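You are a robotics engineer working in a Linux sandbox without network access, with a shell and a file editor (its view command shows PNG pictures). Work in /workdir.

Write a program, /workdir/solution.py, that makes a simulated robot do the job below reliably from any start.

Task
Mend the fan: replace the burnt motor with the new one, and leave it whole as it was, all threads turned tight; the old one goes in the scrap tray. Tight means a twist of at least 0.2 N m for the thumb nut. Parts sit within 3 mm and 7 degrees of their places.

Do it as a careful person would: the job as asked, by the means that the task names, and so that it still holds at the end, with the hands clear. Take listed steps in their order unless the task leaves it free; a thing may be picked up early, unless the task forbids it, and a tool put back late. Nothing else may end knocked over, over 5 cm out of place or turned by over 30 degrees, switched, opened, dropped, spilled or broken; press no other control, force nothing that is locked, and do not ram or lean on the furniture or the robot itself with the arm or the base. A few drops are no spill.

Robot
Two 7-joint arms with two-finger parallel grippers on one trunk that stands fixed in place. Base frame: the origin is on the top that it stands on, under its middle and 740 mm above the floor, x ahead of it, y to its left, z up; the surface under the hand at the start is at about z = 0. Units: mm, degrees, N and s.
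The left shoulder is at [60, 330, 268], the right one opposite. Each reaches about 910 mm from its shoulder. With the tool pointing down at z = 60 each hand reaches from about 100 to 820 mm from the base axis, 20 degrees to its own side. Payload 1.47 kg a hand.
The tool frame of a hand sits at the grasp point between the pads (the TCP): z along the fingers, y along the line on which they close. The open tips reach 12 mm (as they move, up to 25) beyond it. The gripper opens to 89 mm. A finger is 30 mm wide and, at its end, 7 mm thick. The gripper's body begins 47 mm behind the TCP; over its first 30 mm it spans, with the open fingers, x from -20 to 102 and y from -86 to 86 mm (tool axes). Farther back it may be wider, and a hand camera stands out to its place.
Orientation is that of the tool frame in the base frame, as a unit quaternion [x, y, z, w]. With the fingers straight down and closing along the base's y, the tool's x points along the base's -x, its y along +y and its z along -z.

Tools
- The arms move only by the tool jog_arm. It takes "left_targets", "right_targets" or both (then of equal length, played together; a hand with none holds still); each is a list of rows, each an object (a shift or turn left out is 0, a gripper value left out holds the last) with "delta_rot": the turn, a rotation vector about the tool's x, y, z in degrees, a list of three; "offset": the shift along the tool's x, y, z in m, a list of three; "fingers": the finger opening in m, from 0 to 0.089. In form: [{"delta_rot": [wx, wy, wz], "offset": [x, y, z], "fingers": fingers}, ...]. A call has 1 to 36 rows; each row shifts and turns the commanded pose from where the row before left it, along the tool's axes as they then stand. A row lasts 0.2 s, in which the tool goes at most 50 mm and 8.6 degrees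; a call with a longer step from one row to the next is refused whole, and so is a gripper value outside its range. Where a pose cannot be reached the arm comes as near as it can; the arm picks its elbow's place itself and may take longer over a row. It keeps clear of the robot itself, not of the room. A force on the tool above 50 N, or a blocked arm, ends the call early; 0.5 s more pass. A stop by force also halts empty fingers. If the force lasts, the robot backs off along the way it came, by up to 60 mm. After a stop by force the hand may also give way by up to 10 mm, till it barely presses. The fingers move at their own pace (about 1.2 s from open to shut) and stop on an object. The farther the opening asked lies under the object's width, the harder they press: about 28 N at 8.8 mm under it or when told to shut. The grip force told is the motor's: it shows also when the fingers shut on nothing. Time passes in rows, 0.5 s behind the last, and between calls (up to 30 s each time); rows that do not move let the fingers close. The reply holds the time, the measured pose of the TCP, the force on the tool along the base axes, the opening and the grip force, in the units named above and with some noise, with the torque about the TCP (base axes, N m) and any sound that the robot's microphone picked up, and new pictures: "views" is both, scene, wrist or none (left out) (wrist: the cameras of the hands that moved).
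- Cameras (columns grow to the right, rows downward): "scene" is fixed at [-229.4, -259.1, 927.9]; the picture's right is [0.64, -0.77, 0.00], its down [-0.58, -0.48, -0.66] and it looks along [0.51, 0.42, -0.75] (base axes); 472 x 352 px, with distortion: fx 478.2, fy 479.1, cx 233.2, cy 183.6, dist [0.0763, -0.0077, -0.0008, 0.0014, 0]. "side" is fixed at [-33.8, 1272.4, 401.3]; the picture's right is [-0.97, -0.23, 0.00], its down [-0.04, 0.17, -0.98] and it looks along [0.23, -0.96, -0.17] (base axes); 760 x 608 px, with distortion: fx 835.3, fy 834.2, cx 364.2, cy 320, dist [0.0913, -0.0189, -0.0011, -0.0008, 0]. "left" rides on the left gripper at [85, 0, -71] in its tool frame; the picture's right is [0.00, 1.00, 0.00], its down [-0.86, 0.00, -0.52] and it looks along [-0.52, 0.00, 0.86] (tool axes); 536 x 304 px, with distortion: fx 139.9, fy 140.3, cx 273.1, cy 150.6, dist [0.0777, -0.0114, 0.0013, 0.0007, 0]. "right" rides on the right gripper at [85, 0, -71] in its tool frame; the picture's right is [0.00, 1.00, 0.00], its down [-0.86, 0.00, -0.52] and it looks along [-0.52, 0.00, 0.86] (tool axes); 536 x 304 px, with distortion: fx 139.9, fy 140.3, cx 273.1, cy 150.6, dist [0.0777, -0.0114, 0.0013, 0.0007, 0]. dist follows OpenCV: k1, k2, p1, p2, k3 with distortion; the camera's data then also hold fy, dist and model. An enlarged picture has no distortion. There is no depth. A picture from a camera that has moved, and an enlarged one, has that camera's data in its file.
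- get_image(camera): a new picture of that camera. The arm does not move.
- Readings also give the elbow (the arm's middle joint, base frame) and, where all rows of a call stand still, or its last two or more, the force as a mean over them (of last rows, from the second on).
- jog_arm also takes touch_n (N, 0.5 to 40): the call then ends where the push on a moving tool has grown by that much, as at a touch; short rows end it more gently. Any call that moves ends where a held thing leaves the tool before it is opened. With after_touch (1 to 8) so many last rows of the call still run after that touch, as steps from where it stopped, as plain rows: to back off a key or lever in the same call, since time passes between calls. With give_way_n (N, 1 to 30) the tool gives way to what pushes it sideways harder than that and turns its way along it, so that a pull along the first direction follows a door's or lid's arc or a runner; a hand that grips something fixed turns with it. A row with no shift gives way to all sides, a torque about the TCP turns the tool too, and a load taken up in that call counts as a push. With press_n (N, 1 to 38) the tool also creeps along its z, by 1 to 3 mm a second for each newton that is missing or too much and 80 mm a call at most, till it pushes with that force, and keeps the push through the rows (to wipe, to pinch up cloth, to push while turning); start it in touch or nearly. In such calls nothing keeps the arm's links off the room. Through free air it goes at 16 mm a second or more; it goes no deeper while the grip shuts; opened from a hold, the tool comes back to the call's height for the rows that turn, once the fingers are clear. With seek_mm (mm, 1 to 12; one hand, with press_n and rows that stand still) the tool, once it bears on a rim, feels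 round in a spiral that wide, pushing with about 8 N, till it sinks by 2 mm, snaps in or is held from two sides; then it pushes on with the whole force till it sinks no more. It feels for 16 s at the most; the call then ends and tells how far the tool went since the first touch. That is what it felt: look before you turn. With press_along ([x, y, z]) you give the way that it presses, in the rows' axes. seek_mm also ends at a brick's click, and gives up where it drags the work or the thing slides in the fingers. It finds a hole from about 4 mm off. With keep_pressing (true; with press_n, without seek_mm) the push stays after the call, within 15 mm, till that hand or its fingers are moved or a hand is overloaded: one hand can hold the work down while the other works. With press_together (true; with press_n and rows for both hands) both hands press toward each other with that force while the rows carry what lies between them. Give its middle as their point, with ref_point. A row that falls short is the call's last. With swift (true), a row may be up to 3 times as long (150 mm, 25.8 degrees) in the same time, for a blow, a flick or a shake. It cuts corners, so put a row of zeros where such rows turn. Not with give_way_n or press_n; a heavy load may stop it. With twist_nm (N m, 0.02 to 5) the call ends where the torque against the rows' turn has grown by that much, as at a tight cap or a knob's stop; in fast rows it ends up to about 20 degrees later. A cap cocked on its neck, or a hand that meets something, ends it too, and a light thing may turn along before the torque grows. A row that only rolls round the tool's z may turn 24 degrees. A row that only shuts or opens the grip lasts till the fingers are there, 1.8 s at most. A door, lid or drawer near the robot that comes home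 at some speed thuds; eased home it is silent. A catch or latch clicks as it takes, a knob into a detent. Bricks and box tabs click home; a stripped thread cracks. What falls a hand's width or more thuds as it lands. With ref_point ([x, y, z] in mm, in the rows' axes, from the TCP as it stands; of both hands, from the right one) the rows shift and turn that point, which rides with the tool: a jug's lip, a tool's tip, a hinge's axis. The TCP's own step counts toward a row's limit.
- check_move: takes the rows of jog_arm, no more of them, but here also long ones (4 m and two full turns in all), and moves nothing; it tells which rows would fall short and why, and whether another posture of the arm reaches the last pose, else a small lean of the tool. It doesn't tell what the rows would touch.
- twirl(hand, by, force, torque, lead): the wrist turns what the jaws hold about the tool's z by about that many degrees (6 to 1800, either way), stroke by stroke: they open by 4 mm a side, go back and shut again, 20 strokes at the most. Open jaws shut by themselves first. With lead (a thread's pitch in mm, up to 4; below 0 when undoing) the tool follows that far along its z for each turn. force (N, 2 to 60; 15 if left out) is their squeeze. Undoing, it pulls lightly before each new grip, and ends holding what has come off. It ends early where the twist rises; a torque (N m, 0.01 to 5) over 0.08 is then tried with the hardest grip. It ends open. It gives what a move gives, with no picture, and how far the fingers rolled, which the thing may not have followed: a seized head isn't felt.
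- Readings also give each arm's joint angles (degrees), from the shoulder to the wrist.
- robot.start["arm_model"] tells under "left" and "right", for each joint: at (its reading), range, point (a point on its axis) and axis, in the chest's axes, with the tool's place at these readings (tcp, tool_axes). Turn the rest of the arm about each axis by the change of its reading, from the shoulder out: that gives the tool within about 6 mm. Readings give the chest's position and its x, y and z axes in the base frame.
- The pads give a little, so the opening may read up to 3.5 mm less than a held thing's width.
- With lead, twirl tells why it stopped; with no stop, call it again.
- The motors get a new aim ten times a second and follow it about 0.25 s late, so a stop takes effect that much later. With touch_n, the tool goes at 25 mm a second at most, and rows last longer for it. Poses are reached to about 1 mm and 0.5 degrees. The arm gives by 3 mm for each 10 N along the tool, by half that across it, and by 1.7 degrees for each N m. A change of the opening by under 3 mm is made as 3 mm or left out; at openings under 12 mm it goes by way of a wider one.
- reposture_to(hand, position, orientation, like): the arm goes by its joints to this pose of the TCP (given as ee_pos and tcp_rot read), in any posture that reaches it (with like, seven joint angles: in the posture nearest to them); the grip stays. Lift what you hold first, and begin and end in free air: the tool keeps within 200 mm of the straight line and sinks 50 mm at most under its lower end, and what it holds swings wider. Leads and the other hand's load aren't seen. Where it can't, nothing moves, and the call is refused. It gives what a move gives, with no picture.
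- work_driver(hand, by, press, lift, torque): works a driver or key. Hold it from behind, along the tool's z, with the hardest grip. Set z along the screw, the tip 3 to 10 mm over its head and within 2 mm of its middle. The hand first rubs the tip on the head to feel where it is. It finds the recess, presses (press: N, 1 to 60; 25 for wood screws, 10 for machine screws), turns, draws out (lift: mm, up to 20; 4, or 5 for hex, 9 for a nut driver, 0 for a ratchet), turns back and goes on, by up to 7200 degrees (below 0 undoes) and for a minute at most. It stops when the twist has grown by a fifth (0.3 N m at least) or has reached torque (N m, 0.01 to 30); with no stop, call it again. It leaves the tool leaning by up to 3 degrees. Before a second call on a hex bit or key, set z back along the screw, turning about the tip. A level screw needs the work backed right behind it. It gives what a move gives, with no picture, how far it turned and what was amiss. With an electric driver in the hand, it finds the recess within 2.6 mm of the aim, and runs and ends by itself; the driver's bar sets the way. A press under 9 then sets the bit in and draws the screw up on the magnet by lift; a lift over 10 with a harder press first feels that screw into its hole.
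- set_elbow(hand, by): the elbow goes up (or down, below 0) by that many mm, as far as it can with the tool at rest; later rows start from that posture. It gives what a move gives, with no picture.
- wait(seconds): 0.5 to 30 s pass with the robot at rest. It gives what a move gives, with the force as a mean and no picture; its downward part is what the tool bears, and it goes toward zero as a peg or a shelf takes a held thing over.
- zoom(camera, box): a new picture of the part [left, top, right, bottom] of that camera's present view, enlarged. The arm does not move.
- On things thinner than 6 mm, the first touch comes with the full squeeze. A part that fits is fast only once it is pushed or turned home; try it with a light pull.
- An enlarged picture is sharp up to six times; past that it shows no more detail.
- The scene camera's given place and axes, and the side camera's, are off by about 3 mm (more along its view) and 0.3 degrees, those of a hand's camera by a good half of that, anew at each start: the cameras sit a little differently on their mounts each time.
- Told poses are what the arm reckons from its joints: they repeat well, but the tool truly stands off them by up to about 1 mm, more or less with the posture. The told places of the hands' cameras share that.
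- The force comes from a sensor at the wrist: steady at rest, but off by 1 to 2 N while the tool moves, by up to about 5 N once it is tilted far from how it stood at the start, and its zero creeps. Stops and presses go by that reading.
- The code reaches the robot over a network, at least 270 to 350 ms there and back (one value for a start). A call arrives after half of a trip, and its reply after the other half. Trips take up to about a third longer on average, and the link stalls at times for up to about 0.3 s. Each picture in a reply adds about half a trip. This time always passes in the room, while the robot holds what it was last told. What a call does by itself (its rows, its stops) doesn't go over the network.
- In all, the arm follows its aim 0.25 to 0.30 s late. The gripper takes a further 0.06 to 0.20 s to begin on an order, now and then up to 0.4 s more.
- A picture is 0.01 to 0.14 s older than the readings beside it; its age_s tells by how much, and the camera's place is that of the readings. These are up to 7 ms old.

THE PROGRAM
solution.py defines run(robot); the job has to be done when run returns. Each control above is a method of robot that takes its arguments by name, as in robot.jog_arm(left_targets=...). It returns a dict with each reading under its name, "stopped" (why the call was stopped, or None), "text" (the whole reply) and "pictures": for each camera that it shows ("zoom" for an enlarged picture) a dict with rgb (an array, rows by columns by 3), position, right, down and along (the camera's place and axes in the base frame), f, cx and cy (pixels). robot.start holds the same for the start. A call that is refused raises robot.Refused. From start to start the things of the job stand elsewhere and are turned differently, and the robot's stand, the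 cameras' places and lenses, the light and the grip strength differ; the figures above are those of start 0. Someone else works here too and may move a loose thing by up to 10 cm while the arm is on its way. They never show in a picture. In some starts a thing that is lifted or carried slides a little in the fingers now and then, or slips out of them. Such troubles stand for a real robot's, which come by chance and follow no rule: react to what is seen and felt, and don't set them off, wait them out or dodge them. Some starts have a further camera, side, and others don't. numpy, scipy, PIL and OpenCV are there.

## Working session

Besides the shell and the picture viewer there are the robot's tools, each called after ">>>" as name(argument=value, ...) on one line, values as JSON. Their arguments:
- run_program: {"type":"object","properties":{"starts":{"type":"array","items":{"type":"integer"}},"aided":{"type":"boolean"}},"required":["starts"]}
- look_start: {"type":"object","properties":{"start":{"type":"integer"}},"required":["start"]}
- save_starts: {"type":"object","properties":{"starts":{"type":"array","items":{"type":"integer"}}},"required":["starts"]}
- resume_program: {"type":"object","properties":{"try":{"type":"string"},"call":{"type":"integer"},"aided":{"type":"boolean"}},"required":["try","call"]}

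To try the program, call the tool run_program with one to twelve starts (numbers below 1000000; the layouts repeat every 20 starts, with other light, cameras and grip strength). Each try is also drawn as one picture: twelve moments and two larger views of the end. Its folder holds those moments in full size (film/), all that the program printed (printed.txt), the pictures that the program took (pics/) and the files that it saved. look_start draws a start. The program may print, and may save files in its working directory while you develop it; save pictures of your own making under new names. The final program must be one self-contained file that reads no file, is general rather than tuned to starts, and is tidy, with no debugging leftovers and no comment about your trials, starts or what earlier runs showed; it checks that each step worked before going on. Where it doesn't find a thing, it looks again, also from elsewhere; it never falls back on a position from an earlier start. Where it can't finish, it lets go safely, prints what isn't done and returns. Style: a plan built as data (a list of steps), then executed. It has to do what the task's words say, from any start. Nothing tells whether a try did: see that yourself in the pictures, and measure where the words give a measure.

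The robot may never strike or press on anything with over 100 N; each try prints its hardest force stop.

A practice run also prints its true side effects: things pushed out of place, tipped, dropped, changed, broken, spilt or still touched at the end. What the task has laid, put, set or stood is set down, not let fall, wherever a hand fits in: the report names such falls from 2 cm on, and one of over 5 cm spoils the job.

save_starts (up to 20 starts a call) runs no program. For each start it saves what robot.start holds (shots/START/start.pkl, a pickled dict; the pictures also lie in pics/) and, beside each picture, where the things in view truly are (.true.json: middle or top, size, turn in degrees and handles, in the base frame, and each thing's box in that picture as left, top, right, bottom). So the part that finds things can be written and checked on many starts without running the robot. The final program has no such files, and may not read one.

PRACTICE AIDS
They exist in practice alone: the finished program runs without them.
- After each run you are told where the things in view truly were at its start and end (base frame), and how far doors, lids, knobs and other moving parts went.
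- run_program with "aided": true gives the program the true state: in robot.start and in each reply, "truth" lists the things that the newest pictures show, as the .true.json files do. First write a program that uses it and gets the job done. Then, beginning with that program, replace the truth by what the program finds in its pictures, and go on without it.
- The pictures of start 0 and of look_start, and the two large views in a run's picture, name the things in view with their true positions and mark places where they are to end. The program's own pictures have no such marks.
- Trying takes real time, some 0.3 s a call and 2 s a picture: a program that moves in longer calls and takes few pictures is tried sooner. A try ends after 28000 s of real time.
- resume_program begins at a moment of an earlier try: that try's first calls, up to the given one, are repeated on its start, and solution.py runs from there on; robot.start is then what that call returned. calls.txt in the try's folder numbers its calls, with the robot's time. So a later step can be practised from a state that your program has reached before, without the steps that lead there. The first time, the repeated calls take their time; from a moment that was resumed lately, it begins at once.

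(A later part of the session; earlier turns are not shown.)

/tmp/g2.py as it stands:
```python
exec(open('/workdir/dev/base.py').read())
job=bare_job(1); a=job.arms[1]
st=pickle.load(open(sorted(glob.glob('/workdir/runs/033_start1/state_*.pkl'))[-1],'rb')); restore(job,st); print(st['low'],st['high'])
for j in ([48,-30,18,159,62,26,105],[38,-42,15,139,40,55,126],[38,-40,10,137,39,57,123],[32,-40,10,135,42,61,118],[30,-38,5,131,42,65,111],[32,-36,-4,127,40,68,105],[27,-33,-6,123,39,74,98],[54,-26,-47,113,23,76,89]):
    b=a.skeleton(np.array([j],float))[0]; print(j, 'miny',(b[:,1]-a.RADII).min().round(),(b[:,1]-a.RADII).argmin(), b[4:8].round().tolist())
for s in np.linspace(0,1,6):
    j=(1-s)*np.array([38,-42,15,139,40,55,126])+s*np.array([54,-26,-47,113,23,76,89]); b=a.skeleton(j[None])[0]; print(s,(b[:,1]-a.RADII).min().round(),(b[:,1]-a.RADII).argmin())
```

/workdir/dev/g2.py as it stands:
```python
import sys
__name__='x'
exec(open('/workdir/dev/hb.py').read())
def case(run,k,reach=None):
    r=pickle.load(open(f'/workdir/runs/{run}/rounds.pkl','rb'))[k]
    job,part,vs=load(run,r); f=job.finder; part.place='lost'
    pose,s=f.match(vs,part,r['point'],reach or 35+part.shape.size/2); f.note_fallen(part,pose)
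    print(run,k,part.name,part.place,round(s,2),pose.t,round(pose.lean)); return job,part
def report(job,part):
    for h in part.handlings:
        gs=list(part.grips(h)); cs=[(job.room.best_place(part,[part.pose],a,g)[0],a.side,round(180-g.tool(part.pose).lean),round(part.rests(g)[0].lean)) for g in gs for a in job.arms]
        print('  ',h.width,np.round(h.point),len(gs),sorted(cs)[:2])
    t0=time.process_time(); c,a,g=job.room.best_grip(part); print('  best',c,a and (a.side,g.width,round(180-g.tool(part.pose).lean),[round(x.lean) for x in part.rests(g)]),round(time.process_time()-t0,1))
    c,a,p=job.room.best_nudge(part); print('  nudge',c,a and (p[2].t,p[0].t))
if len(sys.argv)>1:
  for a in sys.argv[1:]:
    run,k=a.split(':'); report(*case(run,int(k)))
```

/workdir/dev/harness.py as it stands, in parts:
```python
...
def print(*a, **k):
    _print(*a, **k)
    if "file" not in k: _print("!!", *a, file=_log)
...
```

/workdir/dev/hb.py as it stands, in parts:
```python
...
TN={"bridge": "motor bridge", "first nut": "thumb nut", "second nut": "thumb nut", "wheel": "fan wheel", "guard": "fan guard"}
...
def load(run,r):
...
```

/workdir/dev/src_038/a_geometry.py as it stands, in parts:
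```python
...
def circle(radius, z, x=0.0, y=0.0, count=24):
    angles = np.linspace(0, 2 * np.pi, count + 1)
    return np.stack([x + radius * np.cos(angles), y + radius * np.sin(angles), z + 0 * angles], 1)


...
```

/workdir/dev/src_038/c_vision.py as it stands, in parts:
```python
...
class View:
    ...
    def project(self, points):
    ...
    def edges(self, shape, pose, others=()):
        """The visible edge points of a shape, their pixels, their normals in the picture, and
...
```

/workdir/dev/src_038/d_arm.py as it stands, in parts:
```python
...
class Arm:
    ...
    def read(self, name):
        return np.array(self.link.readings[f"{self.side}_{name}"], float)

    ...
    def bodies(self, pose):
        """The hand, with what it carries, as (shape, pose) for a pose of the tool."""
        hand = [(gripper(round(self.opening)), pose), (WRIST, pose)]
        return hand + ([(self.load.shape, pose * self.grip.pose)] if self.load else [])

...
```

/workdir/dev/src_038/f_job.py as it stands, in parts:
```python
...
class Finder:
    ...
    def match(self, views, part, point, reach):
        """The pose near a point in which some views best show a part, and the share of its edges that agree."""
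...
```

>>> run_program(starts=[3,6,8,15,7,10,16,0], aided=true)

```text
start 3: the program ran to its end; ended at 943 s after 340 calls; force stops 0; side effects: none; picture: runs/038_start3/film.png
truly, at the start (base frame, mm): new motor middle [230.0, 105.0, 41.0], turned -1.0 degrees; motor bridge middle [180.0, -40.0, 46.0], turned -90.0 degrees; fan wheel middle [181.0, -41.0, 86.0], turned -90.0 degrees; thumb nut middle [180.0, 14.0, 60.0], turned -90.0 degrees; thumb nut middle [180.0, -94.0, 60.0], turned -90.0 degrees; fan guard middle [180.0, -40.0, 112.0], turned -90.0 degrees; burnt motor middle [193.0, -40.0, 47.0], turned -90.0 degrees; scrap top [240.0, -400.0, 4.0], turned -90.0 degrees; leaflet middle [481.0, -110.0, 133.0], turned -89.0 degrees; fan frame middle [180.0, -40.0, 53.0], turned -90.0 degrees; scrap tray middle [240.0, -400.0, 18.0], turned -90.0 degrees
truly, at the end (base frame, mm): new motor middle [230.0, 105.0, 41.0], turned -1.0 degrees; grommet middle [179.0, -39.0, 45.0], turned -90.0 degrees; motor bridge middle [213.0, 29.0, 12.0], turned -50.0 degrees; fan wheel middle [172.0, -223.0, 16.0], turned 90.0 degrees; thumb nut middle [320.0, -140.0, 9.0], turned 79.0 degrees; thumb nut middle [320.0, -36.0, 9.0], turned -109.0 degrees; fan guard middle [341.0, 218.0, 14.0], turned -45.0 degrees; burnt motor middle [192.0, -39.0, 47.0], turned -90.0 degrees; scrap top [240.0, -400.0, 4.0], turned -90.0 degrees
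Beginning a step again: the bridge slipped out of the fingers
Beginning a step again: no hand can get at the bridge
Beginning a step again: no hand can get at the bridge
Beginning a step again: no hand can get at the bridge
Beginning a step again: no hand can get at the bridge
Beginning a step again: no hand can get at the bridge
Beginning a step again: no hand can get at the bridge
Beginning a step again: no hand can get at the bridge
Giving up: no hand can get at the bridge
Not done: take off bridge; take off grommet; scrap burnt motor

start 6: the program ran to its end; ended at 1015 s after 420 calls; force stops 0; side effects: none; picture: runs/038_start6/film.png
truly, at the start (base frame, mm): new motor middle [176.0, 150.0, 41.0], turned -78.0 degrees; grommet middle [180.0, -40.0, 45.0], turned -90.0 degrees; motor bridge middle [180.0, -40.0, 46.0], turned -90.0 degrees; fan wheel middle [181.0, -41.0, 86.0], turned -90.0 degrees; thumb nut middle [180.0, 14.0, 60.0], turned -90.0 degrees; fan guard middle [180.0, -40.0, 112.0], turned -90.0 degrees; burnt motor middle [194.0, -40.0, 47.0], turned -90.0 degrees; scrap top [240.0, -400.0, 4.0], turned -90.0 degrees; leaflet middle [510.0, -62.0, 133.0], turned -86.0 degrees; fan frame middle [180.0, -40.0, 53.0], turned -90.0 degrees; scrap tray middle [240.0, -400.0, 18.0], turned -90.0 degrees
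truly, at the end (base frame, mm): new motor middle [176.0, 150.0, 41.0], turned -78.0 degrees; grommet middle [321.0, -98.0, 7.0], turned -90.0 degrees; motor bridge middle [300.0, -182.0, 6.0], turned 0.0 degrees; fan wheel middle [299.0, 134.0, 16.0], turned 42.0 degrees; thumb nut middle [152.0, -182.0, 9.0], turned 80.0 degrees; fan guard middle [425.0, -393.0, 14.0], turned 0.0 degrees; burnt motor middle [239.0, -414.0, 45.0], turned -180.0 degrees; scrap top [240.0, -400.0, 4.0], turned -90.0 degrees; scrap tray middle [240.0, -400.0, 18.0], turned -90.0 degrees; fan frame middle [186.0, -40.0, 53.0], turned -87.0 degrees; leaflet middle [510.0, -62.0, 133.0], turned -86.0 degrees
Beginning a step again: the wheel slipped out of the fingers
Beginning a step again: the right hand is caught
Beginning a step again: the burnt motor slipped out of the fingers
The fan is mended.

start 8: the program ran to its end; ended at 864 s after 385 calls; force stops 0; side effects: none; picture: runs/038_start8/film.png
truly, at the start (base frame, mm): new motor middle [228.0, 210.0, 41.0], turned -152.0 degrees; grommet middle [180.0, 10.0, 45.0], turned -90.0 degrees; motor bridge middle [180.0, 10.0, 46.0], turned -90.0 degrees; fan wheel middle [181.0, 9.0, 86.0], turned -90.0 degrees; thumb nut middle [180.0, 64.0, 60.0], turned -90.0 degrees; thumb nut middle [180.0, -44.0, 60.0], turned -90.0 degrees; fan guard middle [180.0, 10.0, 112.0], turned -90.0 degrees; burnt motor middle [194.0, 10.0, 47.0], turned -90.0 degrees; scrap top [240.0, -350.0, 4.0], turned -90.0 degrees; leaflet middle [462.0, 13.0, 133.0], turned -72.0 degrees; scrap tray middle [240.0, -350.0, 18.0], turned -90.0 degrees; fan frame middle [180.0, 10.0, 53.0], turned -90.0 degrees
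truly, at the end (base frame, mm): new motor middle [228.0, 210.0, 41.0], turned -152.0 degrees; grommet middle [278.0, -173.0, 7.0], turned -90.0 degrees; motor bridge middle [509.0, 353.0, 6.0], turned 90.0 degrees; fan wheel middle [172.0, -175.0, 16.0], turned -162.0 degrees; thumb nut middle [299.0, -110.0, 9.0], turned 79.0 degrees; thumb nut middle [320.0, -26.0, 9.0], turned 68.0 degrees; fan guard middle [363.0, 352.0, 14.0], turned -90.0 degrees; burnt motor middle [231.0, -359.0, 45.0], turned 135.0 degrees; scrap top [240.0, -350.0, 4.0], turned -90.0 degrees; scrap tray middle [240.0, -350.0, 18.0], turned -90.0 degrees; fan frame middle [179.0, 12.0, 53.0], turned -90.0 degrees; leaflet middle [462.0, 13.0, 133.0], turned -72.0 degrees
Beginning a step again: the burnt motor slipped out of the fingers
The fan is mended.

start 15: the program ran to its end; ended at 1202 s after 425 calls; force stops 0; side effects: none; picture: runs/038_start15/film.png
truly, at the start (base frame, mm): new motor middle [245.0, 206.0, 41.0], turned -64.0 degrees; grommet middle [180.0, 60.0, 45.0], turned -90.0 degrees; motor bridge middle [180.0, 60.0, 46.0], turned -90.0 degrees; fan wheel middle [181.0, 59.0, 86.0], turned -90.0 degrees; thumb nut middle [180.0, 114.0, 60.0], turned -90.0 degrees; thumb nut middle [180.0, 6.0, 60.0], turned -90.0 degrees; fan guard middle [180.0, 60.0, 112.0], turned -90.0 degrees; burnt motor middle [194.0, 60.0, 47.0], turned -90.0 degrees; scrap top [240.0, -300.0, 4.0], turned -90.0 degrees; leaflet middle [473.0, -67.0, 133.0], turned -101.0 degrees; fan frame middle [180.0, 60.0, 53.0], turned -90.0 degrees; scrap tray middle [240.0, -300.0, 18.0], turned -90.0 degrees
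truly, at the end (base frame, mm): new motor middle [245.0, 206.0, 41.0], turned -64.0 degrees; grommet middle [181.0, 60.0, 45.0], turned -90.0 degrees; motor bridge middle [101.0, 20.0, 12.0], turned 60.0 degrees; fan wheel middle [191.0, -124.0, 16.0], turned -160.0 degrees; thumb nut middle [300.0, -59.0, 9.0], turned -98.0 degrees; thumb nut middle [320.0, 67.0, 9.0], turned 113.0 degrees; fan guard middle [404.0, -417.0, 14.0], turned -45.0 degrees; burnt motor middle [194.0, 60.0, 47.0], turned -90.0 degrees; scrap top [240.0, -300.0, 4.0], turned -90.0 degrees
Beginning a step again: the wheel slipped out of the fingers
Beginning a step again: the bridge slipped out of the fingers
Beginning a step again: no hand can get at the bridge
Beginning a step again: no hand can get at the bridge
Beginning a step again: no hand can get at the bridge
Beginning a step again: no hand can get at the bridge
Beginning a step again: no hand can get at the bridge
Beginning a step again: no hand can get at the bridge
Beginning a step again: no hand can get at the bridge
Giving up: no hand can get at the bridge
Not done: take off bridge; take off grommet; scrap burnt motor

start 7: the program ran to its end; ended at 1146 s after 455 calls; force stops 0; side effects: none; picture: runs/038_start7/film.png
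truly, at the start (base frame, mm): new motor middle [270.0, 242.0, 41.0], turned 0.0 degrees; motor bridge middle [180.0, 60.0, 46.0], turned -90.0 degrees; fan wheel middle [181.0, 59.0, 86.0], turned -90.0 degrees; thumb nut middle [180.0, 114.0, 60.0], turned -90.0 degrees; thumb nut middle [180.0, 6.0, 60.0], turned -90.0 degrees; fan guard middle [180.0, 60.0, 112.0], turned -90.0 degrees; burnt motor middle [194.0, 60.0, 47.0], turned -90.0 degrees; scrap top [240.0, -300.0, 4.0], turned -90.0 degrees; leaflet middle [474.0, 20.0, 133.0], turned -80.0 degrees; fan frame middle [180.0, 60.0, 53.0], turned -90.0 degrees; scrap tray middle [240.0, -300.0, 18.0], turned -90.0 degrees
truly, at the end (base frame, mm): new motor middle [270.0, 242.0, 41.0], turned 0.0 degrees; grommet middle [151.0, 193.0, 7.0], turned -90.0 degrees; motor bridge middle [509.0, 359.0, 6.0], turned -90.0 degrees; fan wheel middle [195.0, -121.0, 16.0], turned 0.0 degrees; thumb nut middle [320.0, 46.0, 9.0], turned 127.0 degrees; thumb nut middle [300.0, -59.0, 9.0], turned 115.0 degrees; fan guard middle [341.0, 361.0, 14.0], turned -45.0 degrees; burnt motor middle [254.0, -299.0, 45.0], turned -90.0 degrees; scrap top [240.0, -300.0, 4.0], turned -90.0 degrees; scrap tray middle [240.0, -300.0, 18.0], turned -90.0 degrees; leaflet middle [474.0, 20.0, 133.0], turned -80.0 degrees; fan frame middle [177.0, 57.0, 53.0], turned -91.0 degrees
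Beginning a step again: the bridge slipped out of the fingers
Beginning a step again: no hand can get at the bridge
Beginning a step again: the burnt motor slipped out of the fingers
Beginning a step again: the bridge has been knocked aside
Beginning a step again: no hand can get at the bridge
The fan is mended.

start 10: the program ran to its end; ended at 1280 s after 497 calls; force stops 1, the hardest at 50 N; side effects: none; picture: runs/038_start10/film.png
truly, at the start (base frame, mm): new motor middle [251.0, 367.0, 41.0], turned 78.0 degrees; grommet middle [180.0, 60.0, 45.0], turned -90.0 degrees; motor bridge middle [180.0, 60.0, 46.0], turned -90.0 degrees; fan wheel middle [181.0, 59.0, 86.0], turned -90.0 degrees; thumb nut middle [180.0, 114.0, 60.0], turned -90.0 degrees; thumb nut middle [180.0, 6.0, 60.0], turned -90.0 degrees; fan guard middle [180.0, 60.0, 112.0], turned -90.0 degrees; burnt motor middle [194.0, 60.0, 47.0], turned -90.0 degrees; scrap top [240.0, -300.0, 4.0], turned -90.0 degrees; leaflet middle [459.0, 63.0, 133.0], turned -84.0 degrees; fan frame middle [180.0, 60.0, 53.0], turned -90.0 degrees; scrap tray middle [240.0, -300.0, 18.0], turned -90.0 degrees
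truly, at the end (base frame, mm): new motor middle [251.0, 367.0, 41.0], turned 78.0 degrees; grommet middle [426.0, -209.0, 7.0], turned 1.0 degrees; motor bridge middle [174.0, 212.0, 6.0], turned -179.0 degrees; fan wheel middle [193.0, -126.0, 16.0], turned -144.0 degrees; thumb nut middle [320.0, 23.0, 9.0], turned 125.0 degrees; thumb nut middle [364.0, -209.0, 9.0], turned -93.0 degrees; fan guard middle [403.0, 401.0, 14.0], turned -90.0 degrees; burnt motor middle [254.0, -299.0, 45.0], turned -90.0 degrees; scrap top [240.0, -300.0, 4.0], turned -90.0 degrees; scrap tray middle [240.0, -300.0, 18.0], turned -90.0 degrees; fan frame middle [180.0, 62.0, 53.0], turned -90.0 degrees; leaflet middle [459.0, 63.0, 133.0], turned -84.0 degrees
Beginning a step again: the wheel slipped out of the fingers
Beginning a step again: the first nut slipped out of the fingers
Beginning a step again: the grommet slipped out of the fingers
Beginning a step again: no hand can get at the grommet
Beginning a step again: the right arm was stopped: stopped in row 16 (right hand): the force on the tool passed its limit at 50 N (the readings are from after the stop); the commanded pose is now the measured one
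The fan is mended.

start 16: the program ran to its end; ended at 836 s after 360 calls; force stops 0; side effects: none; picture: runs/038_start16/film.png
truly, at the start (base frame, mm): new motor middle [295.0, 269.0, 41.0], turned -140.0 degrees; grommet middle [180.0, 110.0, 45.0], turned -90.0 degrees; motor bridge middle [180.0, 110.0, 46.0], turned -90.0 degrees; fan wheel middle [181.0, 109.0, 86.0], turned -90.0 degrees; thumb nut middle [180.0, 164.0, 60.0], turned -90.0 degrees; thumb nut middle [180.0, 56.0, 60.0], turned -90.0 degrees; fan guard middle [180.0, 110.0, 112.0], turned -90.0 degrees; burnt motor middle [194.0, 110.0, 47.0], turned -90.0 degrees; scrap top [240.0, -250.0, 4.0], turned -90.0 degrees; leaflet middle [518.0, 142.0, 133.0], turned -87.0 degrees; fan frame middle [180.0, 110.0, 53.0], turned -90.0 degrees
truly, at the end (base frame, mm): new motor middle [295.0, 269.0, 41.0], turned -140.0 degrees; grommet middle [320.0, 179.0, 7.0], turned 45.0 degrees; motor bridge middle [341.0, -53.0, 6.0], turned -45.0 degrees; fan wheel middle [215.0, -76.0, 16.0], turned 172.0 degrees; thumb nut middle [321.0, 52.0, 9.0], turned 23.0 degrees; thumb nut middle [321.0, 115.0, 9.0], turned 71.0 degrees; fan guard middle [340.0, 429.0, 14.0], turned -45.0 degrees; burnt motor middle [253.0, -251.0, 45.0], turned -90.0 degrees; scrap top [240.0, -250.0, 4.0], turned -90.0 degrees; scrap tray middle [240.0, -250.0, 18.0], turned -90.0 degrees; fan frame middle [180.0, 111.0, 53.0], turned -90.0 degrees
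Beginning a step again: the wheel slipped out of the fingers
The fan is mended.

start 0: the program ran to its end; ended at 1272 s after 474 calls; force stops 0; side effects: none; picture: runs/038_start0/film.png
truly, at the start (base frame, mm): new motor middle [321.0, 282.0, 41.0], turned -164.0 degrees; motor bridge middle [180.0, 110.0, 46.0], turned -90.0 degrees; fan wheel middle [181.0, 109.0, 86.0], turned -90.0 degrees; thumb nut middle [180.0, 164.0, 60.0], turned -90.0 degrees; thumb nut middle [180.0, 56.0, 60.0], turned -90.0 degrees; fan guard middle [180.0, 110.0, 112.0], turned -90.0 degrees; burnt motor middle [194.0, 110.0, 47.0], turned -90.0 degrees; leaflet middle [503.0, 170.0, 133.0], turned -97.0 degrees; fan frame middle [180.0, 110.0, 53.0], turned -90.0 degrees
truly, at the end (base frame, mm): new motor middle [321.0, 282.0, 41.0], turned -164.0 degrees; grommet middle [181.0, 111.0, 45.0], turned -90.0 degrees; motor bridge middle [147.0, 210.0, 10.0], turned -99.0 degrees; fan wheel middle [195.0, -74.0, 16.0], turned -45.0 degrees; thumb nut middle [298.0, -52.0, 9.0], turned -134.0 degrees; thumb nut middle [322.0, 116.0, 9.0], turned 76.0 degrees; fan guard middle [320.0, 473.0, 14.0], turned -90.0 degrees; burnt motor middle [194.0, 111.0, 47.0], turned -90.0 degrees; scrap top [240.0, -250.0, 4.0], turned -90.0 degrees
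Beginning a step again: the second nut slipped out of the fingers
Beginning a step again: the bridge slipped out of the fingers
Beginning a step again: no hand can get at the bridge
Beginning a step again: no hand can get at the bridge
Beginning a step again: no hand can get at the bridge
Beginning a step again: no hand can get at the bridge
Beginning a step again: the fingers missed the bridge
Beginning a step again: no hand can get at the bridge
Beginning a step again: no hand can get at the bridge
Giving up: no hand can get at the bridge
Not done: take off bridge; take off grommet; scrap burnt motor
```

```bash
cd /workdir; for s in 3 15 0; do echo "--- $s"; grep "^!!\|    grip \|found \|TEST" runs/038_start$s/log.txt | sed -n '/TEST DROP (.bridge/,$p' | cut -c1-170 | head -16; done
```

```text
--- 3
    TEST DROP ('bridge', 'take_off') 170 60 35
!! Beginning a step again: the bridge slipped out of the fingers
    found bridge astray [212.5  30.1   3.8] y-139.7 l0.6 mid [212.5  30.   10.1] cpu 23 TRUE [([213.0, 29.0, 12.0], 0)]
    grip bridge cost inf None
!! Beginning a step again: no hand can get at the bridge
    found bridge astray [211.5  29.4   3.6] y-139.7 l5.1 mid [212.   29.7   9.9] cpu 21 TRUE [([213.0, 29.0, 12.0], 0)]
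    grip bridge cost inf None
!! Beginning a step again: no hand can get at the bridge
    found bridge astray [214.1  30.9   4. ] y-140.0 l9.3 mid [213.3  30.3  10.2] cpu 22 TRUE [([213.0, 29.0, 12.0], 0)]
    grip bridge cost inf None
!! Beginning a step again: no hand can get at the bridge
    found bridge astray [210.9  28.6   3.3] y-139.6 l9.0 mid [211.6  29.3   9.4] cpu 21 TRUE [([213.0, 29.0, 12.0], 0)]
    grip bridge cost inf None
!! Beginning a step again: no hand can get at the bridge
    found bridge astray [210.6  28.3   3.5] y-139.7 l10.7 mid [211.4  29.2   9.7] cpu 20 TRUE [([213.0, 29.0, 12.0], 0)]
    grip bridge cost inf None
--- 15
    TEST DROP ('bridge', 'take_off') 200 -65 -45
!! Beginning a step again: the bridge slipped out of the fingers
    found bridge astray [110.4  79.1   4.7] y115.6 l6.1 mid [110.1  79.7  10.9] cpu 21 TRUE [([110.0, 80.0, 12.0], 0)]
    grip bridge cost inf None
!! Beginning a step again: no hand can get at the bridge
    found bridge astray [124.6  65.5   5.4] y-35.0 l1.2 mid [124.5  65.4  11.6] cpu 19 TRUE [([125.0, 65.0, 12.0], 0)]
    grip bridge cost inf None
!! Beginning a step again: no hand can get at the bridge
    found bridge astray [100.3  17.4   7.2] y-30.6 l4.7 mid [100.4  17.9  13.4] cpu 33 TRUE [([101.0, 20.0, 12.0], 0)]
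    grip bridge cost inf None
!! Beginning a step again: no hand can get at the bridge
    found bridge astray [101.   19.2   4.3] y149.6 l1.4 mid [100.8  19.2  10.5] cpu 20 TRUE [([101.0, 20.0, 12.0], 0)]
    grip bridge cost inf None
!! Beginning a step again: no hand can get at the bridge
    found bridge astray [99.4 19.8  3.8] y149.5 l6.4 mid [100.1  19.5  10. ] cpu 31 TRUE [([101.0, 20.0, 12.0], 0)]
    grip bridge cost inf None
--- 0
    TEST DROP ('bridge', 'take_off') 150 10 55
!! Beginning a step again: the bridge slipped out of the fingers
    found bridge astray [176.9 190.6  38.7] y-153.2 l67.6 mid [171.1 190.9  41. ] cpu 22 TRUE [([172.0, 191.0, 40.0], 68)]
    grip bridge cost inf None
!! Beginning a step again: no hand can get at the bridge
    found bridge astray [158.6 207.9  21. ] y-104.2 l171.9 mid [159.1 207.2  14.8] cpu 20 TRUE [([158.0, 205.0, 11.0], 7)]
    grip bridge cost inf None
!! Beginning a step again: no hand can get at the bridge
    found bridge astray [157.1 208.   21.1] y-63.5 l163.8 mid [158.6 207.   15.1] cpu 18 TRUE [([158.0, 205.0, 11.0], 7)]
    grip bridge cost inf None
!! Beginning a step again: no hand can get at the bridge
    found bridge astray [157.6 207.9  22.3] y-71.0 l167.2 mid [158.7 207.   16.2] cpu 19 TRUE [([158.0, 206.0, 11.0], 7)]
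    grip bridge cost inf None
!! Beginning a step again: no hand can get at the bridge
    found bridge astray [160.2 207.7  21.3] y-127.7 l168.3 mid [159.1 207.2  15.2] cpu 20 TRUE [([158.0, 206.0, 11.0], 7)]
    grip bridge cost 111.0 right makeshift True short 0.0 tool [163.4 210.1  37. ] y170.8 l165.9
```

```bash
cd /workdir; echo "--- 10"; grep -n "^!!\|    grip \|found \|TEST" runs/038_start10/log.txt | sed -n '/TEST DROP (.grommet/,$p' | cut -c1-170 | head -14; grep -n -B9 "passed its limit" runs/038_start10/log.txt | head -11 | cut -c1-200; echo "--- 6"; grep -B14 -A3 "hand is caught" runs/038_start6/log.txt | cut -c1-190
```

```text
--- 10
405:    TEST DROP ('grommet', 'take_off') 150 30 20
411:!! Beginning a step again: the grommet slipped out of the fingers
420:    found grommet astray [217.3 179.7  17. ] y99.5 l160.0 mid [216.9 182.2  10. ] cpu 16 TRUE [([217.0, 183.0, 10.0], 158)]
421:    grip grommet cost inf None
429:!! Beginning a step again: no hand can get at the grommet
438:    found grommet astray [247.7 179.5  10.7] y162.9 l89.3 mid [240.6 181.7  10.8] cpu 15 TRUE [([241.0, 183.0, 12.0], 90)]
439:    grip grommet cost inf None
444:!! Beginning a step again: the right arm was stopped: stopped in row 16 (right hand): the force on the tool passed its limit at 50 N (the readings are from after the 
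454:    found grommet astray [286.2 181.3  10.8] y176.2 l89.2 mid [278.8 181.8  10.9] cpu 15 TRUE [([279.0, 183.0, 12.0], 90)]
455:    grip grommet cost 82.4 right makeshift True short 5.0 tool [283.4 185.8  32. ] y127.7 l163.6
479:    found grommet astray [ 443.8 -254.1   11.3] y15.4 l89.9 mid [ 451.  -252.2   11.3] cpu 15 TRUE [([452.0, -252.0, 12.0], 90)]
480:    grip grommet cost 51.2 right makeshift True short 4.1 tool [ 455.2 -251.    30.9] y-164.6 l156.1
504:    found grommet table [ 425.2 -209.4    0. ] y126.4 mid [ 425.2 -209.4    7.4] cpu 14 TRUE [([426.0, -209.0, 7.0], 0)]
506:    grip burnt motor cost 16.8 left makeshift False short 0.0 tool [194.1  61.   44.1] y64.1 l180.0
434-  [399] t=1028 r repo  p=[243.3 180.  204.5] y-0 l0.2 F=[ 1.   0.1 -0.6] T=0.00 w=0.0 g=22.8 j=[ 69  15   2 102   0  63  71]  
435-  [401] t=1033 r repo  p=[243.3 179.9 204.6] y150 l0.1 F=[ 0.4  0.5 -0.7] T=0.00 w=0.0 g=22.8 j=[ 71  15  -1 102   0  63 -80]  
436-    look_round [243.  180.3   7.7] 57 [400, 402]
437-    fit check_neighbours #400 bridge s=0.98 like=0.44 [173.4 211.4   0. ] y-88.9 d=[-0.   0.4  0. ] [0.  0.  1.2] ERR [-0.6 -0.6  0. ] 0.1 tilt 0
438-    found grommet astray [247.7 179.5  10.7] y162.9 l89.3 mid [240.6 181.7  10.8] cpu 15 TRUE [([241.0, 183.0, 12.0], 90)]
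439-    grip grommet cost inf None
440-  [403] t=1044 r repo  p=[208.1 181.8 205.1] y90 l0.2 F=[ 0.5  0.7 -0.5] T=-0.01 w=0.0 g=23.0 j=[ 73  13   1 105   0  62 -16]  
441-  [404] t=1046 r jog_4  p=[208.  181.9 140. ] y90 l0.3 F=[ 0.6  0.5 -0.1] T=-0.01 w=0.0 g=22.9 j=[ 72  17   2 110  -1  53 -16]  
442-  [405] t=1050 r jog_20 {'touch_n': 5} p=[207.7 182.   40.4] y90 l0.2 F=[ 0.4  0.5 -0.2] T=0.00 w=0.0 g=22.9 j=[ 72  27   2 114  -2  39 -15]  
443:  [406] t=1054 r jog_18 {'touch_n': 8} p=[260.5 182.3  40.1] y90 l0.3 F=[0.2 0.9 0.1] T=-0.01 w=6.3 g=0.8 j=[ 67  30   2 109  -2  41 -20] stopped in row 16 (right hand): the force on the tool pass
444:!! Beginning a step again: the right arm was stopped: stopped in row 16 (right hand): the force on the tool passed its limit at 50 N (the readings are from after the stop); the commanded pose is n
--- 6
  [92] t=188 r repo {'LIKE': [62, -16, 0, 137, 0, 59, 62]} p=[236.2   7.1 205.1] y-0 l0.3 F=[-0.1  0.2  0. ] T=0.00 w=0.0 g=23.2 j=[ 59 -16   3 137   1  59  62]  
    look_round [236.2   7.2   0. ] 200 [91, 93]
  [94] t=198 r repo  p=[247.2  -1.  205.1] y-0 l0.3 F=[-0.4  0.1 -0.2] T=0.00 w=0.0 g=22.6 j=[ 58 -16   2 137   1  59  60]  
  [96] t=202 r repo  p=[247.4  -1.3 204.6] y150 l0.1 F=[-0.1  0.4 -0.1] T=0.00 w=0.0 g=23.1 j=[ 60 -16   1 138   0  58 -90]  
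    look_round [247.3  -1.1  58.4] 121 [95, 97]
    found wheel astray [247.2   9.   47. ] y58.6 l49.1 mid [246.5  -1.7  57.1] cpu 21 TRUE [([243.0, -3.0, 57.0], 50)]
    grip wheel cost 44.7 right makeshift True short 0.0 tool [240.7 -14.   85.5] y154.7 l171.6
  [98] t=218 r repo  p=[235.5 -13.3 204.7] y86 l8.4 F=[-0.2  0.4  0.1] T=-0.01 w=0.0 g=23.2 j=[ 61 -25   2 147  -5  51 -20]  
  [99] t=220 r jog_2 [0.03] p=[235.6 -13.1 204.8] y86 l8.4 F=[-0.3  0.5  0.1] T=-0.01 w=29.9 g=0.1 j=[ 61 -25   2 147  -5  51 -20]  
  [101] t=222 r jog_2  p=[235.5 -13.4 130.8] y86 l8.4 F=[-0.2 -0.2  0.3] T=0.01 w=29.9 g=0.0 j=[ 60 -17   3 154  -6  36 -18]  
  [102] t=225 r jog_12 {'touch_n': 6} p=[240.7 -14.9  84.8] y86 l8.4 F=[-0.4  0.4  0.2] T=-0.01 w=29.9 g=0.1 j=[ 58  -9   3 156  -9  26 -16]  
  [103] t=226 r jog_1  p=[240.7 -14.6  85.2] y86 l8.5 F=[-0.4  0.4  0.1] T=-0.01 w=29.9 g=0.1 j=[ 58  -9   3 156  -9  26 -16]  
  [104] t=228 r jog_2 [0.0] p=[240.4 -14.8  85. ] y86 l8.4 F=[-2.  -0.4  0.2] T=0.03 w=18.0 g=27.7 j=[ 58  -9   3 156  -9  26 -16]  
  [105] t=230 r jog_12 {'touch_n': 12} p=[239.9 -12.4 106.5] y86 l9.0 F=[2.  0.8 1.2] T=-0.09 w=18.5 g=27.7 j=[ 59 -13   4 155  -8  30 -16] stopped in row 7 (right hand): TOUCH 
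!! Beginning a step again: the right hand is caught
  [106] t=233 r jog_9 {'touch_n': 12} p=[234.6 -13.4 134.1] y86 l8.4 F=[-0.4  0.4 -0.3] T=-0.01 w=18.5 g=27.9 j=[ 60 -17   4 154  -6  37 -18]  
  [107] t=235 r jog_4  p=[234.8 -13.1 199.4] y86 l8.4 F=[ 0.   0.3 -0.2] T=-0.01 w=18.5 g=27.2 j=[ 60 -24   3 148  -4  50 -20]  
  [108] t=239 r repo {'LIKE': [51, 4, -4, 126, 58, 52, 70]} p=[305.5 122.2 205.2] y-60 l44.0 F=[ 0.1  0.1 -0.3] T=0.03 w=18.5 g=27.7 j=[ 43   4   5 126  57  52  70]  
```

```bash
cd /workdir; cat > dev/g3.py <<'EOF'
import sys; args=sys.argv[1:]; sys.argv=sys.argv[:1]
exec(open('/workdir/dev/g2.py').read())
rows=[]
for a in args:
    run,k=a.split(':'); r=pickle.load(open(f'/workdir/runs/{run}/rounds.pkl','rb'))[int(k)]
    job,part,vs=load(run,r); f=job.finder; part.place='lost'
    pose,s=f.match(vs,part,r['point'],35+part.shape.size/2); print(a,round(s,2),pose(part.shape.middle),round(pose.lean),[(t['centre'],t['tilt']) for t in r['truth'][-1].get(TN.get(part.name,part.name),[])])
    ims=[]
    for v in vs:
        im=cv2.resize(np.uint8(v.rgb[:,:,::-1]),None,fx=2,fy=2,interpolation=cv2.INTER_CUBIC)
        for p in v.edges(part.shape,pose,job.room.bodies(f.leaflet))[1]: cv2.circle(im,np.int32(p*2+1).tolist(),1,(0,0,255),-1)
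        c=np.int32(v.project(pose(part.shape.middle))*2); im=np.pad(im,((250,250),(300,300),(0,0)))[c[1]+30:c[1]+470,c[0]:c[0]+600]
        ims.append(im)
    rows.append(np.hstack(ims))
cv2.imwrite('/tmp/o.png',np.vstack(rows))
EOF
for s in 0 3; do grep "look_round" runs/038_start$s/log.txt | cat -n | cut -c1-70 | head -9; done; OMP_NUM_THREADS=1 python dev/g3.py 038_start0:5 038_start3:5
```

```text
     1	    look_round [236.2 174.9   0. ] 200 [260, 262]
     2	    look_round [325.   91.4   8.6] 57 [264, 266]
     3	    look_round [341.  -86.9   0. ] 200 [286, 288]
     4	    look_round [341.8 -88.4  11. ] 57 [290, 292]
     5	    look_round [299. -53.   0.] 200 [311, 313]
     6	    look_round [299.3 -51.8   8.1] 57 [315, 317]
     7	    look_round [192.  166.5   0. ] 200 [333, 335]
     8	    look_round [178.9 174.7  65.5] 137 [337, 340]
     9	    look_round [171.1 190.9   0. ] 200 [349, 354]
     1	    look_round [238.1  -4.9   0. ] 200 [276, 278]
     2	    look_round [213.8  30.3   9.5] 137 [280, 282]
     3	    look_round [212.5  30.    0. ] 200 [284, 286]
     4	    look_round [212.3  30.    9.6] 137 [288, 290]
     5	    look_round [212.   29.7   0. ] 200 [292, 294]
     6	    look_round [211.4  29.8  11. ] 137 [296, 298]
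     7	    look_round [213.3  30.3   0. ] 200 [300, 302]
     8	    look_round [211.8  30.8   9.1] 137 [304, 306]
     9	    look_round [211.6  29.3   0. ] 200 [308, 310]
038_start0:5 0.97 [298.51 -51.72   8.25] 0 [([298.0, -52.0, 9.0], 0), ([322.0, 116.0, 9.0], 0)]
038_start3:5 0.88 [213.28  30.3   10.15] 9 [([213.0, 29.0, 12.0], 0)]
```

View /tmp/o.png

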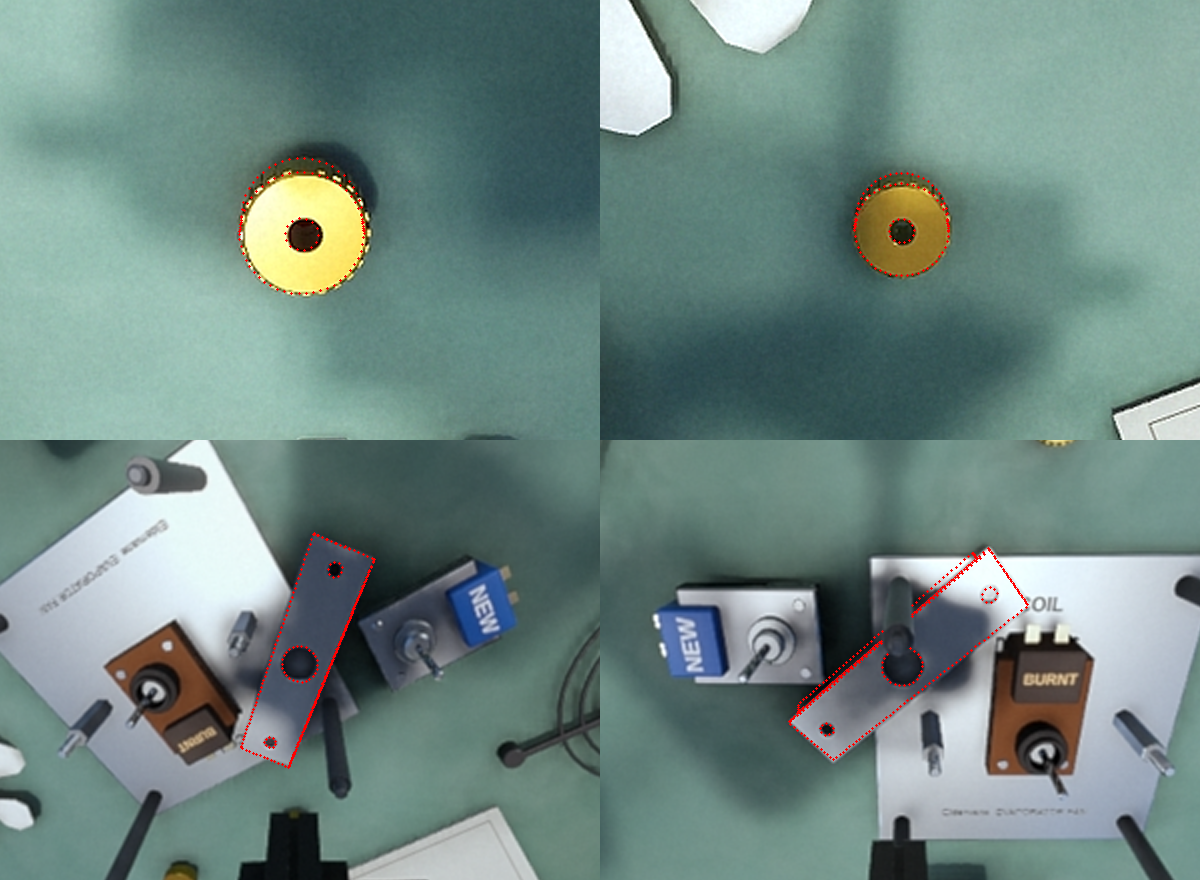

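```bash
cd /workdir; OMP_NUM_THREADS=1 python dev/g3.py 038_start0:9 038_start0:11
```

```text
038_start0:9 0.79 [159.09 207.2   14.76] 172 [([158.0, 205.0, 11.0], 7)]
038_start0:11 0.76 [158.57 206.98  15.11] 164 [([158.0, 205.0, 11.0], 7)]
```

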